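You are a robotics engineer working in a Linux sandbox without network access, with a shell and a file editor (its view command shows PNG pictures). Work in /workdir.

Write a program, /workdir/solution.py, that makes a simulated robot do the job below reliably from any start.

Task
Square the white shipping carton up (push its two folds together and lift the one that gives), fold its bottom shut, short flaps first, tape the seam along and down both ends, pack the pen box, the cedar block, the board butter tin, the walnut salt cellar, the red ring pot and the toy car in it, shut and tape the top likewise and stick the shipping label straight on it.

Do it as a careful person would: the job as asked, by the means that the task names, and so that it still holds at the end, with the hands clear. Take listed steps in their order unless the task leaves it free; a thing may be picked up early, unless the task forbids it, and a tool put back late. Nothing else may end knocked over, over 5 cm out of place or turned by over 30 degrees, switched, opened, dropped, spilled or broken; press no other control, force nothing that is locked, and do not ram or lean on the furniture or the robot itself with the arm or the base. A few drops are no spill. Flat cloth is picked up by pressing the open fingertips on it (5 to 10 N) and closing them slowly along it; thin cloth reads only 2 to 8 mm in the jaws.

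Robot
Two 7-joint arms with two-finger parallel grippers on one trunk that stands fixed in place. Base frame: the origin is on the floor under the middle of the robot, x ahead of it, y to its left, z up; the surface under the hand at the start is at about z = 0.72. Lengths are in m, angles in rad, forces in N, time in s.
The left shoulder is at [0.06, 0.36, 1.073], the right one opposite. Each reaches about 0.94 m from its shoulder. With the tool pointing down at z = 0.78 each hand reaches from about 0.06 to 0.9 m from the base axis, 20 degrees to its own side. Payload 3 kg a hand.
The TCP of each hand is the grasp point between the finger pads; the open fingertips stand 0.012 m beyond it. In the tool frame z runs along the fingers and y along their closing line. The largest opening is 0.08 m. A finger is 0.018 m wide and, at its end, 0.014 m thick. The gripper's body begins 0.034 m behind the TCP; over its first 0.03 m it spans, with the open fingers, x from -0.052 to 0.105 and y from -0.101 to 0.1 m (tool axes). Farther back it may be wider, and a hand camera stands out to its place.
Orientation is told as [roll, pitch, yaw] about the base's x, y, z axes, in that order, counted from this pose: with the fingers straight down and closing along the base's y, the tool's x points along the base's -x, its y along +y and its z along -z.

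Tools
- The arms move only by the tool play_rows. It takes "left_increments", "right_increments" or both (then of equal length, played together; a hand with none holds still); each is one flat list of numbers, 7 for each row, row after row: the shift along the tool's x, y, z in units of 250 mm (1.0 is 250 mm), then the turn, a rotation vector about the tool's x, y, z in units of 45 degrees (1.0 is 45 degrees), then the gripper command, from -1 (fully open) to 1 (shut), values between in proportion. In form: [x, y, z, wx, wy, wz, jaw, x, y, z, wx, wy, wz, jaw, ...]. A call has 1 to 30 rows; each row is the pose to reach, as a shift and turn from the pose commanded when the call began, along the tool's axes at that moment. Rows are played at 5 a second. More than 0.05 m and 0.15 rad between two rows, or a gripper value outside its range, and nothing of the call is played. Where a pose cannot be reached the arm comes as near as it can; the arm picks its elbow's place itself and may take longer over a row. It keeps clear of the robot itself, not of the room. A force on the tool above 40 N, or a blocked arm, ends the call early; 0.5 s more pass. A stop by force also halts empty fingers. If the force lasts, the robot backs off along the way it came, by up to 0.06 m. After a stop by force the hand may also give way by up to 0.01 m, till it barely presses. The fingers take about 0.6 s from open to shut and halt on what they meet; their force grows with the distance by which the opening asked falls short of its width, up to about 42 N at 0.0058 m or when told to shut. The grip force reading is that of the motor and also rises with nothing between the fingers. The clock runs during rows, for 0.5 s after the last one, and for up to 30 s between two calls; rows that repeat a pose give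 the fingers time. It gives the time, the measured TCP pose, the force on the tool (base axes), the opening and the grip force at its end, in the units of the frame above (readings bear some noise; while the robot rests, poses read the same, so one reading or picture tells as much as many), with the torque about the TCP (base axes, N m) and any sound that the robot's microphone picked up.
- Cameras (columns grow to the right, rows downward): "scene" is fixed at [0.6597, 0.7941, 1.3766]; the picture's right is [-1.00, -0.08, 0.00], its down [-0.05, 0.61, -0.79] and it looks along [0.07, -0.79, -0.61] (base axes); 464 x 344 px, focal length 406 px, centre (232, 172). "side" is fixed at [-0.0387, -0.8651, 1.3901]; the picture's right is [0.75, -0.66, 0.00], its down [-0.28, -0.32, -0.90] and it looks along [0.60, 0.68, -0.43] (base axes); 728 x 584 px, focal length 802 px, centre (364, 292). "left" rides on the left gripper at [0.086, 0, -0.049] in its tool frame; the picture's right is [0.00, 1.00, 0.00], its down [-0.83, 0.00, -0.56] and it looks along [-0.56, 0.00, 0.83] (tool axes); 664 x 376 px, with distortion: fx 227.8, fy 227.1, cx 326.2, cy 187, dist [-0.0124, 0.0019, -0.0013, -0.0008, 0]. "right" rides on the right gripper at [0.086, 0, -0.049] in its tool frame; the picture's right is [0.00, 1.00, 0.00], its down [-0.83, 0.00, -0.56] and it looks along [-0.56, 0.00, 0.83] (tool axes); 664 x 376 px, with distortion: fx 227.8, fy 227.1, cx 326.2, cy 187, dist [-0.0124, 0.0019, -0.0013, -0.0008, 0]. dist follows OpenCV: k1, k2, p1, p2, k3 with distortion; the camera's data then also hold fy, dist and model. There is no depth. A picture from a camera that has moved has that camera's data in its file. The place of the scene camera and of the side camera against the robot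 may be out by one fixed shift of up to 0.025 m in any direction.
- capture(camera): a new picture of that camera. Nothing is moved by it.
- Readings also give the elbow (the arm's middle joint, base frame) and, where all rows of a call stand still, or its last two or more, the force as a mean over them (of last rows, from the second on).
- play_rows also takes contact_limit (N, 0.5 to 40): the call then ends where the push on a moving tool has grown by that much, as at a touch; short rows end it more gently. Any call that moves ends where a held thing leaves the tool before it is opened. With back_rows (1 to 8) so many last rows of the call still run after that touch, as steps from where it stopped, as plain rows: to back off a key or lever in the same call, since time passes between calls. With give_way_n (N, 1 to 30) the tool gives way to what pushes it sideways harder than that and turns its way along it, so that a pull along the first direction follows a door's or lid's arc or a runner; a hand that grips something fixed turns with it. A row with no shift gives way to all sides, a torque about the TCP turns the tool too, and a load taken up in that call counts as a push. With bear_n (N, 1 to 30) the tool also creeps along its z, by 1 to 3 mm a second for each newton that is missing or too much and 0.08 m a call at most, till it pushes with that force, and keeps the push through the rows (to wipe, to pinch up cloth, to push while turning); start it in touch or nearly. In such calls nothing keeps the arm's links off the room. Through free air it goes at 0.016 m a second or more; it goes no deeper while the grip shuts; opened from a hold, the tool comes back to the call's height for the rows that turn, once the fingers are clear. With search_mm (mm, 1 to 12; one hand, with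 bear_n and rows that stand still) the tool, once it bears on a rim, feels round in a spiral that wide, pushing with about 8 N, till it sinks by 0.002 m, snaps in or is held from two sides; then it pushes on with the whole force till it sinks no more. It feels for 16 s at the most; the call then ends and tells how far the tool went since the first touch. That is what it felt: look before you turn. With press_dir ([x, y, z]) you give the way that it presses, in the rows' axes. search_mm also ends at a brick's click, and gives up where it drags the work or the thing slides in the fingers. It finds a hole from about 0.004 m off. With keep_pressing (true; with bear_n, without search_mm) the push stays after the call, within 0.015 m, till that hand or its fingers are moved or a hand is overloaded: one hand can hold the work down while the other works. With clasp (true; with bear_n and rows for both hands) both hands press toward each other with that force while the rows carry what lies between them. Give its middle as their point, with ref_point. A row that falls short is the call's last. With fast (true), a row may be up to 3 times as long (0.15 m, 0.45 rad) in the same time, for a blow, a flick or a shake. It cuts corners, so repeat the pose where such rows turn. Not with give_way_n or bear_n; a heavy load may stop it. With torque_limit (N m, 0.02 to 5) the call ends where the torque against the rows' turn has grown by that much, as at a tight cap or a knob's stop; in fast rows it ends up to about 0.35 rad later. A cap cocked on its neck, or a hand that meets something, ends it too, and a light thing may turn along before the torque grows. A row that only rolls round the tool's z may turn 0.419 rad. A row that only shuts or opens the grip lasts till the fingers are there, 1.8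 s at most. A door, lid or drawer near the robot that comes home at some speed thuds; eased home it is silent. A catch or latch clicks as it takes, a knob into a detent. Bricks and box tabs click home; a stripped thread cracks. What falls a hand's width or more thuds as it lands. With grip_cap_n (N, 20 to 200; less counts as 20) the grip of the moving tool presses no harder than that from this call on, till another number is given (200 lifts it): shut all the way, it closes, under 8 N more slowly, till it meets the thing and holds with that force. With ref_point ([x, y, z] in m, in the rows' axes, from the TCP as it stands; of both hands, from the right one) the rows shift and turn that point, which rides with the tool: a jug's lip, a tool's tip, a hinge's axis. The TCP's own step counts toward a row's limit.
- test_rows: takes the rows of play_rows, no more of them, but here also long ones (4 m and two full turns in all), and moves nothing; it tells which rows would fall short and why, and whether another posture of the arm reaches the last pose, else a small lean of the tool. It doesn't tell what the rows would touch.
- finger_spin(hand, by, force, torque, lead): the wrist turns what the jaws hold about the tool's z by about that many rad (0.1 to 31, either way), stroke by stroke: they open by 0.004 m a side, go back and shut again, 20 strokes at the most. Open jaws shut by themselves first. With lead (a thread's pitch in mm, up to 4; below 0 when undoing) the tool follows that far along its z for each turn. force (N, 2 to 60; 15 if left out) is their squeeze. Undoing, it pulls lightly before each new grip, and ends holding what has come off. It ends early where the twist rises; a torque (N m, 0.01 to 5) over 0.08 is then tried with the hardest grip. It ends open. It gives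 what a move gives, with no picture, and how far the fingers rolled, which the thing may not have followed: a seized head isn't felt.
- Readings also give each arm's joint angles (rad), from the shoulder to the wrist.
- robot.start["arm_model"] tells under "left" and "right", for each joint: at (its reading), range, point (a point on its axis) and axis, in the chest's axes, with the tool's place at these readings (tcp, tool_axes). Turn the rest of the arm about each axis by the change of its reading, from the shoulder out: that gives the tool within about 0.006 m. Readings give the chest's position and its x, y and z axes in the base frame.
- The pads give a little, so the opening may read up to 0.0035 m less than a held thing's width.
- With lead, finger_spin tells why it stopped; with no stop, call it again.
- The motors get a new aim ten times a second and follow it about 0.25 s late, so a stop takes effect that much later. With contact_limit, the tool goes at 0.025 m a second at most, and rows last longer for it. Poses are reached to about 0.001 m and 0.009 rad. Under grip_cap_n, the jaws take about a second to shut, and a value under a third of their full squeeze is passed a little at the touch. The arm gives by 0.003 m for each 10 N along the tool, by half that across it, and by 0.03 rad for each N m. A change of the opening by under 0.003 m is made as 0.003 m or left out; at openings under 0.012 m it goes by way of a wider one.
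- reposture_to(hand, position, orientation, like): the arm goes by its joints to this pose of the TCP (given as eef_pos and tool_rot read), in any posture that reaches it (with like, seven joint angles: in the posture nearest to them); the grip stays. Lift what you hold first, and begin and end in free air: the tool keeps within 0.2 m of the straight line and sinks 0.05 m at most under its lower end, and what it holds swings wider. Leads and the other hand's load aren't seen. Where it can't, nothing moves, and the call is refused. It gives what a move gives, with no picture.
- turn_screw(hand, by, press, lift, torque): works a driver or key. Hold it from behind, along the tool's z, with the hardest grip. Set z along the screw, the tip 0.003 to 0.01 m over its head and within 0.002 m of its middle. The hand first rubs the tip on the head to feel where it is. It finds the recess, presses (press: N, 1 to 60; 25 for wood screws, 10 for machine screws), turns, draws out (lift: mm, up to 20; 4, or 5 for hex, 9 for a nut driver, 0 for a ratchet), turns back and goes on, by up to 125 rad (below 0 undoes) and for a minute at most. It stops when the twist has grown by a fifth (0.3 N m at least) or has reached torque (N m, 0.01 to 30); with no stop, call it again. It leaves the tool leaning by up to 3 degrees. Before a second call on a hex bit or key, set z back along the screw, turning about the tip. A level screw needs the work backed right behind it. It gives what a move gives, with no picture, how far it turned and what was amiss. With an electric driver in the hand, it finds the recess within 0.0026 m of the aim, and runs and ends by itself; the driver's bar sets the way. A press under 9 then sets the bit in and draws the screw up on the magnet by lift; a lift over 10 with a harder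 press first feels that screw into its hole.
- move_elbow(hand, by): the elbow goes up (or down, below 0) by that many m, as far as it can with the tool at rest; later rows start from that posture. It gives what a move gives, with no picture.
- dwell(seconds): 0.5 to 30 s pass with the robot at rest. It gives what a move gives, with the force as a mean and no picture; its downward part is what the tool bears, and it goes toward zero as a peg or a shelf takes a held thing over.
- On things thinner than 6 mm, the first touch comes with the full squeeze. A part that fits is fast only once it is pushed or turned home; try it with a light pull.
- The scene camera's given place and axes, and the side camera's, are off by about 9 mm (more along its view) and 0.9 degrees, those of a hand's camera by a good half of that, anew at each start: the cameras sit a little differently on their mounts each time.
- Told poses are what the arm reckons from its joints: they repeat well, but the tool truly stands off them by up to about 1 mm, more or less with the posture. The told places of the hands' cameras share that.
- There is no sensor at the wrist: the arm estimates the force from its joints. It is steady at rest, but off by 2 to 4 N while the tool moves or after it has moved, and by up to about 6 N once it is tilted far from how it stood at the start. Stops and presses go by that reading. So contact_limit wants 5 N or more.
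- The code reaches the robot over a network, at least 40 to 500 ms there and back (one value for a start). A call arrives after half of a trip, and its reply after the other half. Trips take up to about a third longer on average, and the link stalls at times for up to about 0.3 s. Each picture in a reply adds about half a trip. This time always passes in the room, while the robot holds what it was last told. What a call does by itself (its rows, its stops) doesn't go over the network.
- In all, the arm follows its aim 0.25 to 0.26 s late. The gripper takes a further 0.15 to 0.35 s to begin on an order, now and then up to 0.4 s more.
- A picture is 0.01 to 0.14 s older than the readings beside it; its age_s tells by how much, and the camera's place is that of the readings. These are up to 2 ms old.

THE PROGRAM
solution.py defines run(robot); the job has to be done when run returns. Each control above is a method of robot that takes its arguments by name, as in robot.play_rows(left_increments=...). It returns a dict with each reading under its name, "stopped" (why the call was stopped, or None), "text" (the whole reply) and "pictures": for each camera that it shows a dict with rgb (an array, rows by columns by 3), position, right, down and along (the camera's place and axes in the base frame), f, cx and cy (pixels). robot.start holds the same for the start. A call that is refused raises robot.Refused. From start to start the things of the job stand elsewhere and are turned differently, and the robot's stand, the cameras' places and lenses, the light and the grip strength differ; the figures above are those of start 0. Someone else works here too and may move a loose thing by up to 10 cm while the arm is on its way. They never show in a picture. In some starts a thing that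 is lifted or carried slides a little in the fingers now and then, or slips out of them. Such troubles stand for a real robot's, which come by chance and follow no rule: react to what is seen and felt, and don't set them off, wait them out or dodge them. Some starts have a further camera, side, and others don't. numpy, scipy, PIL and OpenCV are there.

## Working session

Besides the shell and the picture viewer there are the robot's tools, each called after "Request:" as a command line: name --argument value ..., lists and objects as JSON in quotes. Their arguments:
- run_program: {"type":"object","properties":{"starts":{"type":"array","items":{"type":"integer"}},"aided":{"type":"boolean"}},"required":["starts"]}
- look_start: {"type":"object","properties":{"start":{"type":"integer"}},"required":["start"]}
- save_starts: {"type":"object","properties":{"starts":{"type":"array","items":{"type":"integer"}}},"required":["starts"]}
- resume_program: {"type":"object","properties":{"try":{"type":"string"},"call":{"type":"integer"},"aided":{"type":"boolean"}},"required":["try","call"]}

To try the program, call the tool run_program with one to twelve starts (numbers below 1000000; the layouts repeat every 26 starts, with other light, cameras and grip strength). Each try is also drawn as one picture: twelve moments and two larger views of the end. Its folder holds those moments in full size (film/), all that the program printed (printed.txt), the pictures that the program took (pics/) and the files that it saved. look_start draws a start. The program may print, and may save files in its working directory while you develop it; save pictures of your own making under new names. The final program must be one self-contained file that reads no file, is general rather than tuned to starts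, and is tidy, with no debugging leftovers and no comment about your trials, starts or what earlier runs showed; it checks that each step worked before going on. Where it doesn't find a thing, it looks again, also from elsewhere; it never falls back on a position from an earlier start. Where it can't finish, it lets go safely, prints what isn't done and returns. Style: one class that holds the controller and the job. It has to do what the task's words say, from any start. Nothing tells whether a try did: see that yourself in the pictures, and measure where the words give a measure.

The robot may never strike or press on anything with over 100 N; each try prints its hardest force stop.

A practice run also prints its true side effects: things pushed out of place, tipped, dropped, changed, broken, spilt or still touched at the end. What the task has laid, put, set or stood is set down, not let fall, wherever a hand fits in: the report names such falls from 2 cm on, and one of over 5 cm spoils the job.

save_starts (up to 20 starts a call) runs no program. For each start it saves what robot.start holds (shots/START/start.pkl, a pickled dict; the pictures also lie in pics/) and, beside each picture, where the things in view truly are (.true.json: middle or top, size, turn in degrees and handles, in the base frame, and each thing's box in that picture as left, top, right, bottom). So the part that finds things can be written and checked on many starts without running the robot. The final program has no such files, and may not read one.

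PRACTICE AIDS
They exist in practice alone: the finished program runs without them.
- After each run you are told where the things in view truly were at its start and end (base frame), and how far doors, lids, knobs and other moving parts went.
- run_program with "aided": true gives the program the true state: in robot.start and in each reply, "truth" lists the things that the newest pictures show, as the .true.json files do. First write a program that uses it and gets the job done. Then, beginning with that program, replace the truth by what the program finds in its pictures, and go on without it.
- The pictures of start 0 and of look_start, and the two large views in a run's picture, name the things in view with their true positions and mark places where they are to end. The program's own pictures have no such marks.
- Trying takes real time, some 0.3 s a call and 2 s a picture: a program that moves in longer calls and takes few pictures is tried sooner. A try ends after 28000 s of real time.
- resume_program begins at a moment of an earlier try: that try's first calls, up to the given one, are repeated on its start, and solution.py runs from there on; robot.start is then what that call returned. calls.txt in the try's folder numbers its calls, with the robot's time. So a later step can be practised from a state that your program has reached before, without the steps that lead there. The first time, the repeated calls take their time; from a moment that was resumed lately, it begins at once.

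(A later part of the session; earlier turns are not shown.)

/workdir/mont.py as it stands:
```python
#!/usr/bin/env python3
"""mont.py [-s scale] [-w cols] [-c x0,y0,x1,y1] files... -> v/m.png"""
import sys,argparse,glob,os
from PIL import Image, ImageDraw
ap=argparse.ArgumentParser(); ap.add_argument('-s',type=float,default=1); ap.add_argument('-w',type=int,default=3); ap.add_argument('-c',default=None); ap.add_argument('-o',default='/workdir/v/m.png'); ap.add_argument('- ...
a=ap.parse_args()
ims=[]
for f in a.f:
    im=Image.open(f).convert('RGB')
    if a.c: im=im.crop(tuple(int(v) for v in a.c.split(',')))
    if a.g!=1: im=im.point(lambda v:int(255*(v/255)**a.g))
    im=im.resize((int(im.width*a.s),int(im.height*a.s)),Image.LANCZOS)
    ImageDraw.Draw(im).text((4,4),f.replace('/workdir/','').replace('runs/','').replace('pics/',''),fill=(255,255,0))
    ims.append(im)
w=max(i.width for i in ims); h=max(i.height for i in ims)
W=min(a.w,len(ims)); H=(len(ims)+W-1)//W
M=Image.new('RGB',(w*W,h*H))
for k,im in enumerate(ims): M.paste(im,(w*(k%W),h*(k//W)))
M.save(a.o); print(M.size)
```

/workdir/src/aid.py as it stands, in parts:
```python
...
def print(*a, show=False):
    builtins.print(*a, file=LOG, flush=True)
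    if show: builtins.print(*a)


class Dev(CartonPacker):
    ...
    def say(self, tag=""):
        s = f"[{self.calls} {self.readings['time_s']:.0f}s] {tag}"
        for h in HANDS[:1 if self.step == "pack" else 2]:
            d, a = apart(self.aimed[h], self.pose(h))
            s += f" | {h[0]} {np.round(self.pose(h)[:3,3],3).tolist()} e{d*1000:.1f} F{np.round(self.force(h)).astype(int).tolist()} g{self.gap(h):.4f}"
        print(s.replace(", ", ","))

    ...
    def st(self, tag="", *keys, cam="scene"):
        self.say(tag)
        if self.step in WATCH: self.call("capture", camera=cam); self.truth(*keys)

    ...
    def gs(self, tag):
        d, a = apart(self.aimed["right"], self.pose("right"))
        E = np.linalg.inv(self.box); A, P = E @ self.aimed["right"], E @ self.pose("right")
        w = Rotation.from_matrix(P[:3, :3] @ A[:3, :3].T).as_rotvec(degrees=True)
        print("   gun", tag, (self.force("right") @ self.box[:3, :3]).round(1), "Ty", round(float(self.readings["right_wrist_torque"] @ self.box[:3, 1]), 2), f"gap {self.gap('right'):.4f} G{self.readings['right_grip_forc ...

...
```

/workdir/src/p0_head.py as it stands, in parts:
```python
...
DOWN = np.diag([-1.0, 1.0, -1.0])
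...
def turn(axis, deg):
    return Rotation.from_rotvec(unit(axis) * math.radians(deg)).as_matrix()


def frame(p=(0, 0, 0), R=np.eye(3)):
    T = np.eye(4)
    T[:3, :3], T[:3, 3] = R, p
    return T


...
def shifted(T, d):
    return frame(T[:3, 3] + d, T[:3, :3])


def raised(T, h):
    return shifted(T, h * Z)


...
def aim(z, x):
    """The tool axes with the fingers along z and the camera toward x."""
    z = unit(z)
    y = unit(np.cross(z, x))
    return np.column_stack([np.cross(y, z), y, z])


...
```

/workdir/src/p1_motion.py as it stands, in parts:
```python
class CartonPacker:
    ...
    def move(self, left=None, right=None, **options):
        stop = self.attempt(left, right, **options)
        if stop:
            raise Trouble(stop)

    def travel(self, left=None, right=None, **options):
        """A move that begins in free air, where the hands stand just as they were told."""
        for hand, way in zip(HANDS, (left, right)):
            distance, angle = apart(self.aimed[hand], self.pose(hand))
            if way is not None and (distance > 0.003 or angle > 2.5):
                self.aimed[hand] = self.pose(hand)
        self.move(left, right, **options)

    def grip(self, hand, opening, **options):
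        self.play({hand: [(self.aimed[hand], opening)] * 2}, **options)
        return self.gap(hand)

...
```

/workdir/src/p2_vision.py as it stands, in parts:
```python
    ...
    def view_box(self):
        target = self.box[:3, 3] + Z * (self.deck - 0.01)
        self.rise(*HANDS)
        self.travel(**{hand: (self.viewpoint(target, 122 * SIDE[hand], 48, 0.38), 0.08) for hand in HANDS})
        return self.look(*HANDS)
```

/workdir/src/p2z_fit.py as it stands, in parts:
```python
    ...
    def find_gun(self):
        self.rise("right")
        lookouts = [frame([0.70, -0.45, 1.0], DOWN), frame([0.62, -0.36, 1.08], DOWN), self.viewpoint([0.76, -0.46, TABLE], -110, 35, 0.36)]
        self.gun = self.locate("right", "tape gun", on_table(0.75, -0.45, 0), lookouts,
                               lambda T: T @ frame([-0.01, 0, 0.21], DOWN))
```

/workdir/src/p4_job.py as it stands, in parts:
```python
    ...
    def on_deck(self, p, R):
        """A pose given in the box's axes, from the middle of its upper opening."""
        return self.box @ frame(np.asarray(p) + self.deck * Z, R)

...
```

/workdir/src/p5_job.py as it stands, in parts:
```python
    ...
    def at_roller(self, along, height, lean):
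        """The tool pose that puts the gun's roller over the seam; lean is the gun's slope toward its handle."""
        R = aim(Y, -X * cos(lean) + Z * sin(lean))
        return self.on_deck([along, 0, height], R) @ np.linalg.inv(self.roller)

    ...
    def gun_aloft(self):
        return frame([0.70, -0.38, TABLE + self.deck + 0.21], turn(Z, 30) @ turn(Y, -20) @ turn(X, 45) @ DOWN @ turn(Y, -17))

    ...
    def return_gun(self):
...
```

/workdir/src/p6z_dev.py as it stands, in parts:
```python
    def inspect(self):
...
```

```bash
cd /workdir; d=$(ls -d runs/* | tail -1); cat $d/log.txt | cut -c1-170; python mont.py -w 2 $(ls $d/pics/*.png | tail -4)
```

```text
   spot tape gun 0.94 [ 0.7657 -0.4853] -9.2 None
   gun pre [ 0.6  0.8 -3. ] Ty 0.14 gap 0.0221 G22 e [-0.4  0.4 -0.2] [ 0.  -0.3 -0.2]
   gun (0.122, -0.052, 95.0) [ 6.7  1.7 -2. ] Ty -0.68 gap 0.0224 G22 e [ 2.5 -1.4  0.6] [ 0.  -1.5 -0.2]
      123 ['heard: rip']
   gun (0.122, -0.04, 95.0) [ 6.1 -0.4 -5.3] Ty -0.49 gap 0.0224 G22 e [ 2.3 -2.  -0.3] [-0.1 -1.3 -0.1]
      124 ['heard: rip']
   gun (0.122, -0.03, 95.0) [ 5.4 -0.2 -3.8] Ty -0.64 gap 0.0224 G21 e [ 1.8 -1.7 -0.1] [-0.1 -1.3 -0. ]
   gun (0.122, -0.02, 95.0) [ 4.9  0.9 -2.3] Ty -0.65 gap 0.0224 G22 e [ 1.8 -1.7 -0.1] [-0.1 -1.3 -0. ]
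      126 ['heard: rip']
   gun (0.122, -0.01, 95.0) [ 4.2 -0.6 -3.7] Ty -0.52 gap 0.0224 G22 e [ 1.9 -1.8  0.5] [-0.1 -1.2 -0. ]
   gun (0.122, -0.004, 95.0) [ 4.7 -0.6 -3.6] Ty -0.49 gap 0.0224 G22 e [ 2.  -1.8 -0.2] [-0.1 -1.2 -0. ]
   gun (0.125, 0.004, 92.0) [ 5.4 -0.5 -4.1] Ty -0.26 gap 0.0224 G22 e [ 0.8 -0.3  0.2] [-0.1 -0.5  0.1]
      129 ['heard: rip']
   gun (0.122, 0.009, 86.0) [3.3 2.  1. ] Ty -0.23 gap 0.0224 G22 e [ 0.5 -0.9  0.2] [-0.  -0.4  0.2]
   gun (0.112, 0.011, 80.0) [6.4 1.7 0.2] Ty -0.51 gap 0.0228 G22 e [ 1.1 -1.2  1.2] [-0.1 -1.3 -0.1]
      131 ['heard: rip']
   gun (0.05, 0.011, 80.0) [ 3.7 -0.5 10.2] Ty -0.29 gap 0.0248 G22 e [ 0.1 -0.2  6.2] [ 0.2 -1.2  0.2]
      135 ['heard: rip']
   gun (0.03, 0.011, 80.0) [ 2.9  0.4 11.1] Ty -0.37 gap 0.0248 G22 e [-0.5 -0.3  6.1] [ 0.2 -1.2  0.2]
      136 ['heard: rip']
   gun (0.03, 0.013, 80.0) [2.3 0.7 5.6] Ty -0.13 gap 0.0248 G22 e [-0.7 -0.3  3.4] [ 0.1 -0.6  0.1]
      137 ['heard: rip']
   gun (0.01, 0.013, 80.0) [3.  1.1 8.2] Ty 0.11 gap 0.0221 G22 e [-0.4 -0.6  3.9] [-0.  -0.3  0.2]
      138 ['heard: rip']
   gun (-0.01, 0.013, 80.0) [3.3 0.8 7.8] Ty 0.23 gap 0.0221 G23 e [-0.9 -0.4  4. ] [-0.  -0.3  0.3]
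      139 ['heard: rip']
   gun (-0.03, 0.013, 80.0) [2.2 0.4 8.4] Ty 0.2 gap 0.0221 G22 e [-0.3  0.   3.8] [-0.  -0.3  0.1]
   gun (-0.03, 0.011, 80.0) [ 1.9  0.1 12.7] Ty 0.23 gap 0.0221 G22 e [-0.5  0.1  6.8] [-0.  -0.3  0.2]
      141 ['heard: rip']
   gun (-0.07, 0.011, 80.0) [ 3.4  0.2 16.1] Ty -0.1 gap 0.0221 G22 e [ 0.2 -0.1  6.7] [ 0.1 -0.7  0.2]
      142 ['heard: rip, rip']
   gun (-0.117, 0.011, 75.0) [ 3.1  1.1 13.3] Ty -0.23 gap 0.0221 G22 e [ 0.5 -0.5  6.4] [ 0.3 -1.   0. ]
   gun (-0.124, 0.009, 60.0) [ 1.   0.9 10.7] Ty -0.48 gap 0.0224 G22 e [-0.4 -0.   4.4] [ 0.2 -1.2  0.2]
   gun (-0.131, 0.003, 40.0) [2.4 0.6 5.3] Ty -0.49 gap 0.0231 G22 e [-0.4 -0.5  1.5] [-0.  -1.1 -0.1]
   gun (-0.133, -0.004, 22.0) [-0.5  1.4  3.4] Ty -0.47 gap 0.0234 G22 e [-0.6 -0.5  1.4] [ 0.  -0.9 -0.1]
   gun (-0.131, -0.012, 20.0) [-0.4  1.2  7. ] Ty -0.56 gap 0.0244 G22 e [ 0.1 -0.2  1.3] [-0.1 -1.3  0.1]
   gun (-0.131, -0.022, 20.0) [0.2 1.6 6.5] Ty -0.77 gap 0.0254 G22 e [-0.7 -0.6  1.4] [-0.1 -1.7  0.2]
   gun (-0.131, -0.032, 20.0) [0.1 2.3 7.6] Ty -0.87 gap 0.0267 G22 e [-0.2  0.2  2. ] [-0.  -1.9  0.3]
   gun (-0.131, -0.042, 20.0) [-1.4  0.8  7.5] Ty -1.12 gap 0.0277 G22 e [-0.8  0.9  2.9] [ 0.  -2.3  0.3]
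   gun (-0.131, -0.052, 20.0) [-0.4  1.2 10. ] Ty -1.49 gap 0.0290 G22 e [-0.5  0.8  3.1] [-0.1 -2.9  0.2]
      151 ['heard: rip, rip']
   gun (-0.131, -0.052, 36.0) [-1.9  0.3  8.6] Ty -1.58 gap 0.0314 G22 e [-0.2 -0.5  3.4] [ 0.3 -3.3  0.3]
   gun (-0.131, -0.052, 44.0) [-0.9  0.2 11.3] Ty -1.91 gap 0.0323 G22 e [0.4 0.  4.7] [ 0.1 -3.8  0.2]
      153 ['heard: rip']
   gun (-0.131, -0.052, 48.0) [-2.2  0.1 13.6] Ty -1.95 gap 0.0330 G22 e [ 0.1 -0.1  5.9] [ 0.1 -4.2  0.4]
   gun (-0.131, -0.052, 52.0) [-3.2  0.8 13.9] Ty -2.23 gap 0.0340 G22 e [-0.   0.5  6.6] [ 0.  -4.5  0.3]
   gun (-0.131, -0.052, 56.0) [-1.7  0.3 16.1] Ty -2.32 gap 0.0353 G22 e [ 0.2 -0.2  7.6] [ 0.  -4.8  0.3]
      156 ['heard: rip']
   gun (-0.131, -0.052, 60.0) [-1.6  0.2 18. ] Ty -2.47 gap 0.0370 G22 e [0.1 0.5 8. ] [ 0.2 -5.   0.3]
      157 ['heard: rip, rip']
   gun (-0.17, -0.052, 52.0) [0.8 0.1 7.7] Ty -1.01 gap 0.0373 G22 e [ 0.1 -0.2  2.2] [ 0.1 -2.3 -0.3]
      158 ['heard: snap']
[166 331s] gun back | l [0.52,0.28,1.06] e0.7 F[0,-1,0] g0.0601 | r [0.52,-0.4,1.06] e0.5 F[0,0,0] g0.0551
(1328, 752)
```

View /workdir/v/m.png

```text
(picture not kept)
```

```bash
cd /workdir
cat > exp/t4.py <<'E'
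def run(*st, **o):
    self.move(right=[self.at_roller(*s) for s in st], **o); self.gs(tuple(round(float(v),4) for v in st[-1]))
self.find_gun()
K = DOWN @ turn(Y, -17)
first = self.gun @ frame([0, 0, 0.029], K)
grasp = self.gun @ frame([0.008, 0, 0.029], K)
self.travel(right=[(raised(first, 0.25), 0.06), raised(first, 0.06)])
self.move(right=first, pace=0.012)
self.grip("right", 0.027)
self.move(right=grasp, pace=0.002)
self.grip("right", 0, grip_cap_n=200)
self.move(right=raised(grasp, 0.02), pace=0.004)
self.move(right=raised(grasp, 0.25), pace=0.025)
self.gun_rest = grasp
self.roller = frame(R=turn(Y, 17)) @ frame([-0.1696, -0.0335, 0])
tab = -0.055
self.move(right=[self.gun_aloft(), self.at_roller(0.115, 0.04, 80)], twist=6)
run((0.115, 0.018, 80), pace=0.003)
h = 0.0165
for u in np.arange(0.108, 0.045, -0.006):
    h -= 0.0005; run((u, h, 80), pace=0.003)
aside = self.on_deck([0, 0.068, 0.0095], turn(X, -40) @ aim(-Z, Y))
v = self.box[:3, 1]
run((0.04, 0.0105, 80), pace=0.003)
self.move(left=raised(self.aimed["left"], 0.03), pace=0.01)
self.move(left=[(shifted(self.aimed["left"], 0.1 * v + 0.03 * Z), 0.06), shifted(aside, 0.06 * v + 0.04 * Z), raised(aside, 0.02)])
self.move(left=aside, pace=0.005)
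run((0.02, 0.0105, 80), pace=0.005)
run((0.02, 0.017, 80), pace=0.005)
for u in (0.0, -0.02, -0.04, -0.06): run((u, 0.017, 80), pace=0.005)
run((-0.06, 0.0105, 80), pace=0.005)
run((-0.112, 0.0105, 70), pace=0.005)
for s in ((-0.118, 0.016, 60), (-0.132, 0.012, 40), (-0.141, 0.002, 22), (-0.141, -0.008, 20), (-0.136, -0.009, 20), (-0.133, -0.01, 20), (-0.13, -0.011, 20), (-0.13, -0.022, 20), (-0.13, -0.032, 20), (-0.13, -0.042, 20), (-0.13, -0.052, 20), (-0.13, -0.058, 20)):
    run(s, pace=0.004, twist=4.5)
for lean in (36, 44, 48, 52, 56, 60): run((-0.131, tab, lean), twist=3)
run((-0.17, tab, 52), pace=0.005)
self.return_gun()
self.inspect()
self.view_box()
E
python build.py -r 57:4 take_gun -x exp/t4.py
```

```text
resume 057_start4 call 105
```

Request:
resume_program --try "057_start4" --call 105

```text
start 4: the program ran to its end; ended at 358 s after 83 calls; force stops 0; side effects: none; picture: runs/061_start4/film.png
truly, at the start (base frame, m): white shipping carton middle [0.721, -0.053, 0.722], turned -92.0 degrees; pen box middle [0.887, 0.225, 0.747], turned -89.0 degrees; white shipping carton inside top [0.677, -0.051, 0.808], turned -92.0 degrees; cedar block middle [0.72, 0.181, 0.746], turned -93.0 degrees; board butter tin middle [0.805, 0.273, 0.748], turned -90.0 degrees; walnut salt cellar middle [0.805, 0.179, 0.753], turned -90.0 degrees; red ring pot middle [0.72, 0.275, 0.752], turned -90.0 degrees; toy car middle [0.645, 0.225, 0.752], turned -86.0 degrees; shipping label middle [0.951, -0.301, 0.795], turned -86.0 degrees; white shipping carton back bottom flap middle [0.621, -0.218, 0.732], turned to 0.0 degrees (shut 90.0, open 0.0); white shipping carton right bottom flap middle [0.623, -0.254, 0.725], turned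 to -0.0 degrees (shut 90.0, open 0.0); white shipping carton front bottom flap middle [0.628, -0.049, 0.722], turned to 0.0 degrees (shut 90.0, open 0.0); white shipping carton left bottom flap middle [0.633, -0.014, 0.729], turned to 0.0 degrees (shut 90.0, open 0.0); white shipping carton back wall middle [0.714, -0.222, 0.732], turned to 178.0 degrees (shut 90.0, open 0.0); white shipping carton right wall middle [0.713, -0.258, 0.725], turned to 2.0 degrees (shut 90.0, open 0.0); white shipping carton left wall middle [0.723, -0.018, 0.729], turned to 2.0 degrees (shut 90.0, open 0.0)
truly, at the end (base frame, m): white shipping carton middle [0.663, -0.166, 0.856], turned -11.0 degrees; pen box middle [0.887, 0.225, 0.747], turned -89.0 degrees; white shipping carton inside top [0.68, -0.081, 0.901], turned -11.0 degrees; cedar block middle [0.72, 0.181, 0.746], turned -93.0 degrees; board butter tin middle [0.805, 0.273, 0.748], turned -90.0 degrees; walnut salt cellar middle [0.805, 0.179, 0.753], turned -90.0 degrees; red ring pot middle [0.72, 0.275, 0.752], turned -90.0 degrees; toy car middle [0.645, 0.225, 0.752], turned -86.0 degrees; shipping label middle [0.951, -0.301, 0.795], turned -86.0 degrees; white shipping carton front bottom flap middle [0.671, -0.124, 0.907], turned to 90.2 degrees (shut 90.0, open 0.0); white shipping carton left bottom flap middle [0.603, -0.066, 0.903], turned to 89.9 degrees (shut 90.0, open 0.0); white shipping carton back bottom flap middle [0.688, -0.038, 0.907], turned to 90.2 degrees (shut 90.0, open 0.0); white shipping carton left wall middle [0.56, -0.058, 0.856], turned to 89.9 degrees (shut 90.0, open 0.0); white shipping carton back wall middle [0.696, 0.004, 0.856], turned to 90.1 degrees (shut 90.0, open 0.0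); white shipping carton right bottom flap middle [0.757, -0.096, 0.903], turned to 90.0 degrees (shut 90.0, open 0.0); white shipping carton right wall middle [0.8, -0.104, 0.856], turned to 89.9 degrees (shut 90.0, open 0.0)
truly, parts that move: white shipping carton back bottom flap turns from 90 (shut) to 0 (open) degrees: 0 at the start, 0 to 90.2 on the way, 90.2 at the end; white shipping carton right bottom flap turns from 90 (shut) to 0 (open) degrees: -0 at the start, -0 to 90 on the way, 90 at the end; white shipping carton front bottom flap turns from 90 (shut) to 0 (open) degrees: 0 at the start, 0 to 90.3 on the way, 90.2 at the end; white shipping carton left bottom flap turns from 90 (shut) to 0 (open) degrees: 0 at the start, 0 to 90 on the way, 89.9 at the end; white shipping carton back wall turns from 90 (shut) to 0 (open) degrees: 178 at the start, 90.1 to 178 on the way, 90.1 at the end; white shipping carton right wall turns from 90 (shut) to 0 (open) degrees: 2 at the start, 2 to 89.9 on the way, 89.9 at the end; white shipping carton left wall turns from 90 (shut) to 0 (open) degrees: 2 at the start, 2 to 89.9 on the way, 89.9 at the end; white shipping carton left top flap turns from 90 (shut) to 0 (open) degrees: 0 at the start, 0 to 0 on the way, 0 at the end
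```

```bash
cd /workdir; d=$(ls -d runs/* | tail -1); cat $d/log.txt | cut -c1-170; python mont.py -w 2 -s 0.8 $(ls $d/pics/*.png | tail -3)
```

```text
   spot tape gun 0.94 [ 0.7657 -0.4853] -9.2 None
   gun (0.115, 0.018, 80.0) [ 0.3  0.6 -2.3] Ty 0.35 gap 0.0221 G22 e [ 0.4 -0.2 -0.3] [ 0.2 -0.1  0.2]
   gun (0.108, 0.016, 80.0) [ 0.9  0.2 -2.8] Ty 0.22 gap 0.0221 G22 e [-0.2 -0.2  0.1] [ 0.2 -0.   0.2]
   gun (0.102, 0.0155, 80.0) [ 1.6  0.4 -0.2] Ty 0.22 gap 0.0221 G21 e [-0.3 -0.5  0.3] [ 0.2 -0.2  0.2]
   gun (0.096, 0.015, 80.0) [0.5 1.7 0.9] Ty 0.17 gap 0.0221 G22 e [ 0.5 -0.4  0.9] [ 0.2 -0.2  0.2]
      126 ['heard: rip']
   gun (0.09, 0.0145, 80.0) [2.8 1.  3.2] Ty 0.17 gap 0.0221 G22 e [ 0.4 -0.7  0.8] [ 0.2 -0.2  0.1]
   gun (0.084, 0.014, 80.0) [1.8 0.3 4.3] Ty 0.04 gap 0.0221 G22 e [ 0.7 -0.6  1.5] [ 0.1 -0.4  0.1]
   gun (0.078, 0.0135, 80.0) [2.  0.1 6.1] Ty 0.09 gap 0.0221 G22 e [-0.2 -0.7  1.8] [ 0.  -0.5  0.2]
      129 ['heard: rip']
   gun (0.072, 0.013, 80.0) [ 0.9 -0.3  7.4] Ty 0.07 gap 0.0221 G22 e [ 0.2 -1.2  2.5] [ 0.1 -0.5  0.1]
   gun (0.066, 0.0125, 80.0) [2.1 0.1 6.1] Ty 0.06 gap 0.0221 G22 e [-0.1 -0.6  3. ] [ 0.1 -0.6  0.1]
   gun (0.06, 0.012, 80.0) [2.1 0.  7.4] Ty 0.09 gap 0.0221 G22 e [-0.3 -0.5  3.4] [ 0.1 -0.6  0.2]
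      132 ['heard: rip']
   gun (0.054, 0.0115, 80.0) [ 2.6  0.9 10.9] Ty 0.05 gap 0.0221 G22 e [ 0.5 -0.8  4.2] [ 0.1 -0.7  0.3]
   gun (0.048, 0.011, 80.0) [ 4.2 -0.2 10. ] Ty 0.14 gap 0.0221 G22 e [-0.2 -1.2  4.4] [ 0.1 -0.8  0.2]
   gun (0.04, 0.0105, 80.0) [ 2.7  0.5 11.3] Ty 0.04 gap 0.0221 G22 e [-0.1 -1.3  4.7] [ 0.2 -0.7  0.2]
      138 ['heard: rip']
   gun (0.02, 0.0105, 80.0) [ 3.7  1.7 12. ] Ty 0.09 gap 0.0221 G22 e [ 0.2 -1.2  5. ] [ 0.1 -0.8  0.2]
   gun (0.02, 0.017, 80.0) [ 2.2  0.4 -2.6] Ty 0.35 gap 0.0221 G22 e [-0.5 -0.8 -0.7] [0.  0.1 0.1]
   gun (0.0, 0.017, 80.0) [ 0.2  0.4 -3.1] Ty 0.17 gap 0.0221 G22 e [-0.2 -0.6  0.1] [-0.1  0.   0.2]
   gun (-0.02, 0.017, 80.0) [ 1.1  0.6 -2.1] Ty 0.3 gap 0.0221 G22 e [-0.4 -1.   0.1] [-0.  -0.   0.1]
   gun (-0.04, 0.017, 80.0) [ 1.7  0.1 -3.5] Ty 0.38 gap 0.0221 G22 e [-0.4 -0.8  0.3] [-0.1  0.   0.1]
   gun (-0.06, 0.017, 80.0) [ 0.3  0.4 -2.9] Ty 0.35 gap 0.0221 G22 e [-0.4 -0.2  0.2] [-0.  -0.   0.1]
      144 ['heard: snap, rip']
   gun (-0.06, 0.0105, 80.0) [-0.4  0.3  9.7] Ty 0.52 gap 0.0221 G22 e [-0.3 -0.6  4.9] [0.  0.1 0.1]
      145 ['heard: rip, rip, rip']
   gun (-0.112, 0.0105, 70.0) [2.1 0.5 8.8] Ty -0.14 gap 0.0221 G22 e [ 0.2 -0.3  4.3] [-0.1 -0.9 -0.3]
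   gun (-0.118, 0.016, 60.0) [ 1.5  0.6 -2.2] Ty 0.42 gap 0.0221 G23 e [-0.3 -1.1 -0.4] [-0.   0.1 -0.1]
   gun (-0.132, 0.012, 40.0) [ 1.3  0.5 -1.3] Ty 0.41 gap 0.0221 G22 e [-0.5 -0.5 -0.6] [-0.   0.2 -0. ]
   gun (-0.141, 0.002, 22.0) [-0.3  0.1 -2.6] Ty 0.4 gap 0.0221 G22 e [-0.3 -0.9 -0.2] [-0.2 -0.  -0. ]
   gun (-0.141, -0.008, 20.0) [-0.2  0.6 -1.1] Ty 0.4 gap 0.0221 G22 e [-0.2 -0.6 -0.7] [-0.2  0.1 -0.3]
   gun (-0.136, -0.009, 20.0) [ 0.2  1.  -1.6] Ty 0.48 gap 0.0221 G22 e [-0.9 -0.5 -0.2] [-0.2  0.1 -0.3]
      151 ['heard: rip']
   gun (-0.133, -0.01, 20.0) [-4.7  1.  -0.1] Ty 0.78 gap 0.0221 G22 e [-2.  -0.5 -0.6] [-0.2  0.6 -0.2]
   gun (-0.13, -0.011, 20.0) [-5.   1.3 -1.7] Ty 0.82 gap 0.0224 G22 e [-2.5 -0.7 -0.8] [-0.2  0.7 -0.1]
      153 ['heard: rip']
   gun (-0.13, -0.022, 20.0) [-4.   2.2 -0.2] Ty 0.82 gap 0.0221 G22 e [-2.6 -0.3 -0.2] [-0.1  0.5 -0.1]
   gun (-0.13, -0.032, 20.0) [-4.6  0.  -1.7] Ty 0.83 gap 0.0221 G22 e [-2.4 -0.2 -0.4] [-0.   0.5 -0. ]
      155 ['heard: rip']
   gun (-0.13, -0.042, 20.0) [-5.   0.7 -0.7] Ty 0.77 gap 0.0221 G22 e [-2.3 -0.  -0.4] [-0.   0.5 -0. ]
   gun (-0.13, -0.052, 20.0) [-3.6  1.2 -0.4] Ty 0.91 gap 0.0224 G21 e [-2.  -0.4 -0.3] [-0.   0.7 -0. ]
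   gun (-0.13, -0.058, 20.0) [-5.   0.5 -0.7] Ty 0.78 gap 0.0224 G22 e [-1.9 -0.9 -0.5] [-0.   0.5 -0. ]
   gun (-0.131, -0.055, 36.0) [ 0.3  0.5 -3.3] Ty 0.43 gap 0.0224 G22 e [ 0.3 -0.9 -0.6] [-0.1 -0.3 -0.2]
   gun (-0.131, -0.055, 44.0) [-0.8 -1.  -3. ] Ty 0.43 gap 0.0224 G22 e [ 0.4 -1.   0.3] [-0.1 -0.1 -0.1]
   gun (-0.131, -0.055, 48.0) [ 0.2  2.  -3.4] Ty 0.48 gap 0.0224 G22 e [ 0.1 -1.5  0. ] [-0.  -0.1  0. ]
   gun (-0.131, -0.055, 52.0) [-4.7  1.1 -1.2] Ty 0.6 gap 0.0224 G22 e [-1.4 -0.4 -0.5] [-0.2  0.3  0. ]
   gun (-0.131, -0.055, 56.0) [-9.7  0.2  2.6] Ty 0.78 gap 0.0228 G22 e [-3.3  0.1  1.3] [0.  0.7 0. ]
   gun (-0.131, -0.055, 60.0) [-10.1   0.7   5.3] Ty 0.96 gap 0.0231 G22 e [-4.   0.9  2.7] [0.  0.5 0.2]
   gun (-0.17, -0.055, 52.0) [ 0.5  0.5 -2.4] Ty 0.37 gap 0.0231 G22 e [-0.7 -0.7 -0.3] [-0.1  0.3  0. ]
      165 ['heard: snap']
[173 334s] gun back | l [0.52,0.28,1.06] e0.6 F[-1,-1,-1] g0.0594 | r [0.52,-0.4,1.06] e0.6 F[1,0,0] g0.0551
(1062, 600)
```

View /workdir/v/m.png

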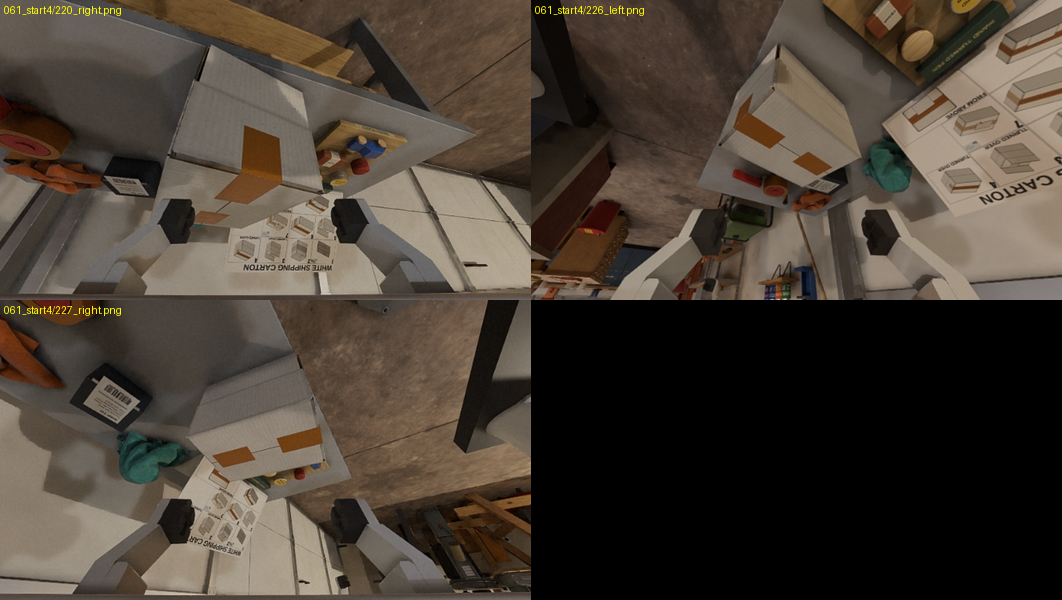

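```bash
cd /workdir
python - <<'E'
s=open('src/p5_job.py').read() if 'def take_gun' in open('src/p5_job.py').read() else None
import glob
for f in sorted(glob.glob('src/p*.py')):
    t=open(f).read()
    print(f, [l.strip()[4:].split('(')[0] for l in t.splitlines() if l.startswith('    def ')])
E
cat > exp/t5.py <<'E'
def run(*st, **o):
    self.move(right=[self.at_roller(*s) for s in st], **o); self.gs(tuple(round(float(v),4) for v in st[-1]))
self.find_gun()
K = DOWN @ turn(Y, -17)
first = self.gun @ frame([0, 0, 0.029], K)
grasp = self.gun @ frame([0.008, 0, 0.029], K)
self.travel(right=[(raised(first, 0.25), 0.06), raised(first, 0.06)])
self.move(right=first, pace=0.012)
self.grip("right", 0.027)
self.move(right=grasp, pace=0.002)
self.grip("right", 0, grip_cap_n=200)
self.move(right=raised(grasp, 0.02), pace=0.004)
self.move(right=raised(grasp, 0.25), pace=0.025)
self.gun_rest = grasp
self.roller = frame(R=turn(Y, 17)) @ frame([-0.171, -0.0335, 0])
tab = -0.047
self.move(right=[self.gun_aloft(), self.at_roller(0.15, 0.04, 84), self.at_roller(0.147, tab, 95)], twist=6)
self.gs("pre")
run((0.119, tab, 95), pace=0.004)
for h in (-0.035, -0.02, -0.006): run((0.117, h, 95), pace=0.004)
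run((0.128, 0.0, 94), (0.132, 0.01, 90), (0.124, 0.018, 85), (0.111, 0.018, 80), pace=0.004, twist=3)
run((0.11, 0.0105, 80), pace=0.003, twist=3)
run((0.05, 0.0105, 80), pace=0.005)
aside = self.on_deck([0, 0.068, 0.0095], turn(X, -40) @ aim(-Z, Y))
v = self.box[:3, 1]
self.move(left=raised(self.aimed["left"], 0.03), pace=0.01)
self.move(left=[(shifted(self.aimed["left"], 0.1 * v + 0.03 * Z), 0.06), shifted(aside, 0.06 * v + 0.04 * Z), raised(aside, 0.02)])
self.move(left=aside, pace=0.005)
run((-0.112, 0.0105, 70), pace=0.008)
run((-0.118, 0.017, 60), (-0.133, 0.013, 40), (-0.142, 0.002, 22), (-0.142, -0.008, 20), pace=0.004, twist=4.5)
steady = self.on_deck([0.035, 0.058, 0.0085], turn(X, -10) @ aim(-Z, Y))
self.move(left=[raised(aside, 0.015), raised(steady, 0.015)], pace=0.015)
self.move(left=steady, pace=0.005); self.say("steady")
for s in ((-0.134, -0.009, 20), (-0.131, -0.009, 20), (-0.129, -0.009, 20), (-0.129, -0.03, 20), (-0.129, tab, 20)):
    run(s, pace=0.004, twist=4.5)
for lean in (26, 30, 34, 38, 42, 46, 50, 54): run((-0.129 + (lean - 20) * 0.00015, tab, lean), twist=3)
self.say("steady")
run((-0.17, tab, 52), pace=0.005)
self.return_gun()
self.inspect()
self.view_box()
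E
python build.py -r 57:4 take_gun -x exp/t5.py
```

```text
src/p0_head.py []
src/p1_motion.py ['__init__', 'call', 'pose', 'force', 'gap', 'play', 'attempt', 'move', 'travel', 'grip', 'reposture', 'rise', 'park', 'reset']
src/p2_vision.py ['make_view', 'clear_part', 'capture', 'look', 'viewpoint', 'view_box']
src/p2z_fit.py ['project', 'sample', 'slopes', 'normals', 'contrast', 'in_sight', 'search', 'scan', 'snap', 'misses', 'refine', 'share_seen', 'carton_outline', 'lying_outline', 'standing_outline', 'fit_carton', 'see_tube', 'see_box', 'find_box', 'calibrate', 'fit_mounts', 'likeness', 'paint', 'match', 'spot', 'locate', 'find_gun']
src/p3_job.py ['at_left_fold', 'at_right_fold', 'push_folds', 'break_creases', 'clasp', 'move_clasped', 'stand_up']
src/p4_job.py ['on_deck', 'at_short_flap', 'fold_short_flaps', 'turn_box', 'at_long_flap', 'fold_long_flaps']
src/p5_job.py ['straddle', 'at_roller', 'take_gun', 'gun_aloft', 'run_tape', 'return_gun', 'turn_over']
src/p6_job.py ['over_good', 'find_good', 'draw_nearer', 'pick', 'stow', 'check_box', 'pack']
src/p6z_dev.py ['inspect']
src/p7_job.py ['shift_box', 'make_room', 'at_label', 'take_label', 'at_wiper', 'stick_label']
resume 057_start4 call 105
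```

Request:
resume_program --try "057_start4" --call 105

```text
start 4: the program crashed; ended at 305 s after 46 calls; force stops 0; side effects: wj carton back bottom is still touched; wj gun is still touched; picture: runs/062_start4/film.png
truly, at the start (base frame, m): white shipping carton middle [0.721, -0.053, 0.722], turned -92.0 degrees; pen box middle [0.887, 0.225, 0.747], turned -89.0 degrees; white shipping carton inside top [0.677, -0.051, 0.808], turned -92.0 degrees; cedar block middle [0.72, 0.181, 0.746], turned -93.0 degrees; board butter tin middle [0.805, 0.273, 0.748], turned -90.0 degrees; walnut salt cellar middle [0.805, 0.179, 0.753], turned -90.0 degrees; red ring pot middle [0.72, 0.275, 0.752], turned -90.0 degrees; toy car middle [0.645, 0.225, 0.752], turned -86.0 degrees; shipping label middle [0.951, -0.301, 0.795], turned -86.0 degrees; white shipping carton back bottom flap middle [0.621, -0.218, 0.732], turned to 0.0 degrees (shut 90.0, open 0.0); white shipping carton right bottom flap middle [0.623, -0.254, 0.725], turned to -0.0 degrees (shut 90.0, open 0.0); white shipping carton front bottom flap middle [0.628, -0.049, 0.722], turned to 0.0 degrees (shut 90.0, open 0.0); white shipping carton left bottom flap middle [0.633, -0.014, 0.729], turned to 0.0 degrees (shut 90.0, open 0.0); white shipping carton back wall middle [0.714, -0.222, 0.732], turned to 178.0 degrees (shut 90.0, open 0.0); white shipping carton right wall middle [0.713, -0.258, 0.725], turned to 2.0 degrees (shut 90.0, open 0.0); white shipping carton left wall middle [0.723, -0.018, 0.729], turned to 2.0 degrees (shut 90.0, open 0.0)
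truly, at the end (base frame, m): white shipping carton middle [0.663, -0.167, 0.856], turned -11.0 degrees; pen box middle [0.887, 0.225, 0.747], turned -89.0 degrees; white shipping carton inside top [0.679, -0.082, 0.901], turned -11.0 degrees; cedar block middle [0.72, 0.181, 0.746], turned -93.0 degrees; board butter tin middle [0.805, 0.273, 0.748], turned -90.0 degrees; walnut salt cellar middle [0.805, 0.179, 0.753], turned -90.0 degrees; red ring pot middle [0.72, 0.275, 0.752], turned -90.0 degrees; toy car middle [0.645, 0.225, 0.752], turned -86.0 degrees; shipping label middle [0.951, -0.301, 0.795], turned -86.0 degrees; white shipping carton back bottom flap middle [0.688, -0.039, 0.907], turned to 90.2 degrees (shut 90.0, open 0.0); red tape gun middle [0.529, -0.055, 1.11], turned -14.0 degrees; white shipping carton right bottom flap middle [0.757, -0.097, 0.903], turned to 90.0 degrees (shut 90.0, open 0.0); white shipping carton back wall middle [0.696, 0.003, 0.856], turned to 90.1 degrees (shut 90.0, open 0.0); white shipping carton front bottom flap middle [0.671, -0.125, 0.907], turned to 90.2 degrees (shut 90.0, open 0.0); white shipping carton right wall middle [0.799, -0.105, 0.856], turned to 89.9 degrees (shut 90.0, open 0.0); white shipping carton left bottom flap middle [0.602, -0.067, 0.903], turned to 90.0 degrees (shut 90.0, open 0.0)
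truly, parts that move: white shipping carton back bottom flap turns from 90 (shut) to 0 (open) degrees: 0 at the start, 0 to 90.3 on the way, 90.2 at the end; white shipping carton right bottom flap turns from 90 (shut) to 0 (open) degrees: -0 at the start, -0 to 90 on the way, 90 at the end; white shipping carton front bottom flap turns from 90 (shut) to 0 (open) degrees: 0 at the start, 0 to 90.2 on the way, 90.2 at the end; white shipping carton left bottom flap turns from 90 (shut) to 0 (open) degrees: 0 at the start, 0 to 90 on the way, 90 at the end; white shipping carton back wall turns from 90 (shut) to 0 (open) degrees: 178 at the start, 90.1 to 178 on the way, 90.1 at the end; white shipping carton right wall turns from 90 (shut) to 0 (open) degrees: 2 at the start, 2 to 89.9 on the way, 89.9 at the end; white shipping carton left wall turns from 90 (shut) to 0 (open) degrees: 2 at the start, 2 to 89.9 on the way, 89.9 at the end; white shipping carton left top flap turns from 90 (shut) to 0 (open) degrees: 0 at the start, 0 to 0 on the way, 0 at the end
Traceback (most recent call last):
  File "solution.py", line 1217, in run
    exec(CODE, {**globals(), 'job': job, 'self': job})
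    ~~~~^^^^^^^^^^^^^^^^^^^^^^^^^^^^^^^^^^^^^^^^^^^^^^
  File "<string>", line 39, in <module>
  File "solution.py", line 862, in return_gun
    self.move(right=[self.at_roller(-0.17, 0.05, 60), self.at_roller(-0.05, 0.08, 70), self.gun_aloft(),
    ~~~~~~~~~^^^^^^^^^^^^^^^^^^^^^^^^^^^^^^^^^^^^^^^^^^^^^^^^^^^^^^^^^^^^^^^^^^^^^^^^^^^^^^^^^^^^^^^^^^^
  File "solution.py", line 236, in move
    raise Trouble(stop)
<run_path>.Trouble: stopped in row 6 (left hand): the arm was blocked (hand on something outside); the commanded pose is now the measured one
```

```bash
cd /workdir; d=$(ls -d runs/* | tail -1); cat $d/log.txt | cut -c1-170; python mont.py -w 3 -s 0.6 $(ls $d/pics/*.png | tail -4 | head -3)
```

```text
   spot tape gun 0.94 [ 0.7657 -0.4853] -9.2 None
   gun pre [-0.8  1.2 -2.5] Ty 0.21 gap 0.0221 G22 e [-0.9 -0.2 -1. ] [ 0.3 -0.2  0.1]
      122 ['heard: rip']
   gun (0.119, -0.047, 95.0) [ 7.7  1.8 -2.6] Ty -0.72 gap 0.0228 G22 e [ 2.2 -1.5  0.5] [ 0.1 -1.7 -0.3]
   gun (0.117, -0.035, 95.0) [ 5.9  0.2 -4.4] Ty -0.65 gap 0.0231 G22 e [ 1.5 -1.2 -0.2] [-0.1 -1.7 -0.1]
      124 ['heard: rip']
   gun (0.117, -0.02, 95.0) [ 3.7  1.3 -3.8] Ty -0.7 gap 0.0231 G22 e [ 1.9 -1.3  0.2] [-0.1 -1.5 -0.1]
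      125 ['heard: rip']
   gun (0.117, -0.006, 95.0) [ 4.8  0.  -3.6] Ty -0.55 gap 0.0231 G22 e [ 2.1 -1.  -0.4] [-0.  -1.4 -0.1]
   gun (0.111, 0.018, 80.0) [-0.4  0.2 -1.9] Ty 0.26 gap 0.0221 G22 e [-0.6 -0.7 -0.4] [-0.1  0.2 -0.1]
      127 ['heard: rip']
   gun (0.11, 0.0105, 80.0) [-0.1  0.7  9.4] Ty 0.3 gap 0.0221 G22 e [ 0.1 -0.6  5. ] [ 0.1  0.  -0.1]
      128 ['heard: rip, rip']
   gun (0.05, 0.0105, 80.0) [2.6 0.5 6.1] Ty 0.09 gap 0.0221 G22 e [ 0.4 -0.1  4.9] [ 0.2 -0.3 -0.1]
      132 ['heard: rip, rip, rip, rip']
   gun (-0.112, 0.0105, 70.0) [2.4 0.7 8.7] Ty -0.02 gap 0.0221 G22 e [ 0.2 -0.4  4.5] [ 0.1 -0.7  0.2]
   gun (-0.142, -0.008, 20.0) [-0.2  0.5 -1.2] Ty 0.5 gap 0.0221 G22 e [ 0.  -0.  -0.4] [-0.  0. -0.]
[136 285s] steady | l [0.724,-0.031,0.922] e6.2 F[-1,0,10] g0.0601 | r [0.392,-0.026,0.988] e0.6 F[1,1,-1] g0.0221
      137 ['heard: rip']
   gun (-0.134, -0.009, 20.0) [-4.6  1.5 -0.7] Ty 0.84 gap 0.0221 G22 e [-2.1 -0.  -0.3] [-0.2  0.8  0.2]
   gun (-0.131, -0.009, 20.0) [-6.3  1.  -0.7] Ty 0.96 gap 0.0224 G22 e [-2.3  0.2 -0.7] [-0.2  0.9  0.2]
      139 ['heard: rip']
   gun (-0.129, -0.009, 20.0) [-5.8  1.7 -0.5] Ty 0.96 gap 0.0224 G22 e [-2.4 -0.3 -1. ] [-0.1  1.   0.2]
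      140 ['heard: rip']
   gun (-0.129, -0.03, 20.0) [-4.7  0.9  0.1] Ty 1.0 gap 0.0224 G22 e [-2.2 -0.1 -0.9] [-0.1  0.8  0.2]
   gun (-0.129, -0.047, 20.0) [-4.9  1.6 -1.1] Ty 0.8 gap 0.0228 G22 e [-2.3  0.3 -1. ] [-0.1  0.8  0.2]
   gun (-0.1281, -0.047, 26.0) [-2.8  1.2 -3.2] Ty 1.04 gap 0.0228 G22 e [-1.5 -0.6 -0.8] [-0.3  0.7  0.3]
   gun (-0.1275, -0.047, 30.0) [-2.8 -0.3 -2. ] Ty 0.78 gap 0.0228 G22 e [-1.4  0.2 -0.2] [-0.   0.5 -0. ]
   gun (-0.1269, -0.047, 34.0) [-3.9 -0.7 -2.9] Ty 0.77 gap 0.0228 G22 e [-1.  -0.1 -0.5] [-0.1  0.6 -0. ]
   gun (-0.1263, -0.047, 38.0) [-2.2  1.5 -3.5] Ty 0.75 gap 0.0231 G21 e [-0.5 -0.5 -0.1] [-0.1  0.6  0.1]
   gun (-0.1257, -0.047, 42.0) [-3.1 -0.5 -3.9] Ty 0.7 gap 0.0231 G22 e [-0.3  0.4 -0.4] [-0.1  0.6  0.1]
      147 ['heard: snap']
   gun (-0.1251, -0.047, 46.0) [-4.2 -0.1 -2.5] Ty 0.58 gap 0.0231 G22 e [-1.  -0.2 -0.4] [-0.1  0.6 -0.1]
   gun (-0.1245, -0.047, 50.0) [-3.2  1.6 -2.9] Ty 0.79 gap 0.0234 G22 e [-1.1 -0.9  0.1] [-0.1  0.7  0.2]
   gun (-0.1239, -0.047, 54.0) [-7.8 -1.5  1.6] Ty 0.69 gap 0.0238 G22 e [-2.1  0.2  1.5] [0.1 0.6 0.2]
[149 300s] steady | l [0.724,-0.031,0.922] e6.2 F[2,-1,10] g0.0597 | r [0.482,-0.043,1.02] e2.6 F[-8,0,2] g0.0238
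   gun (-0.17, -0.047, 52.0) [ 0.6  0.9 -1.3] Ty 0.36 gap 0.0238 G22 e [-0.5 -0.6 -0.2] [-0.   0.2  0.1]
   STOP 151 stopped in row 6 (left hand): the arm was blocked (hand on something outside); the commanded pose is now the measured one 
(796, 225)
```

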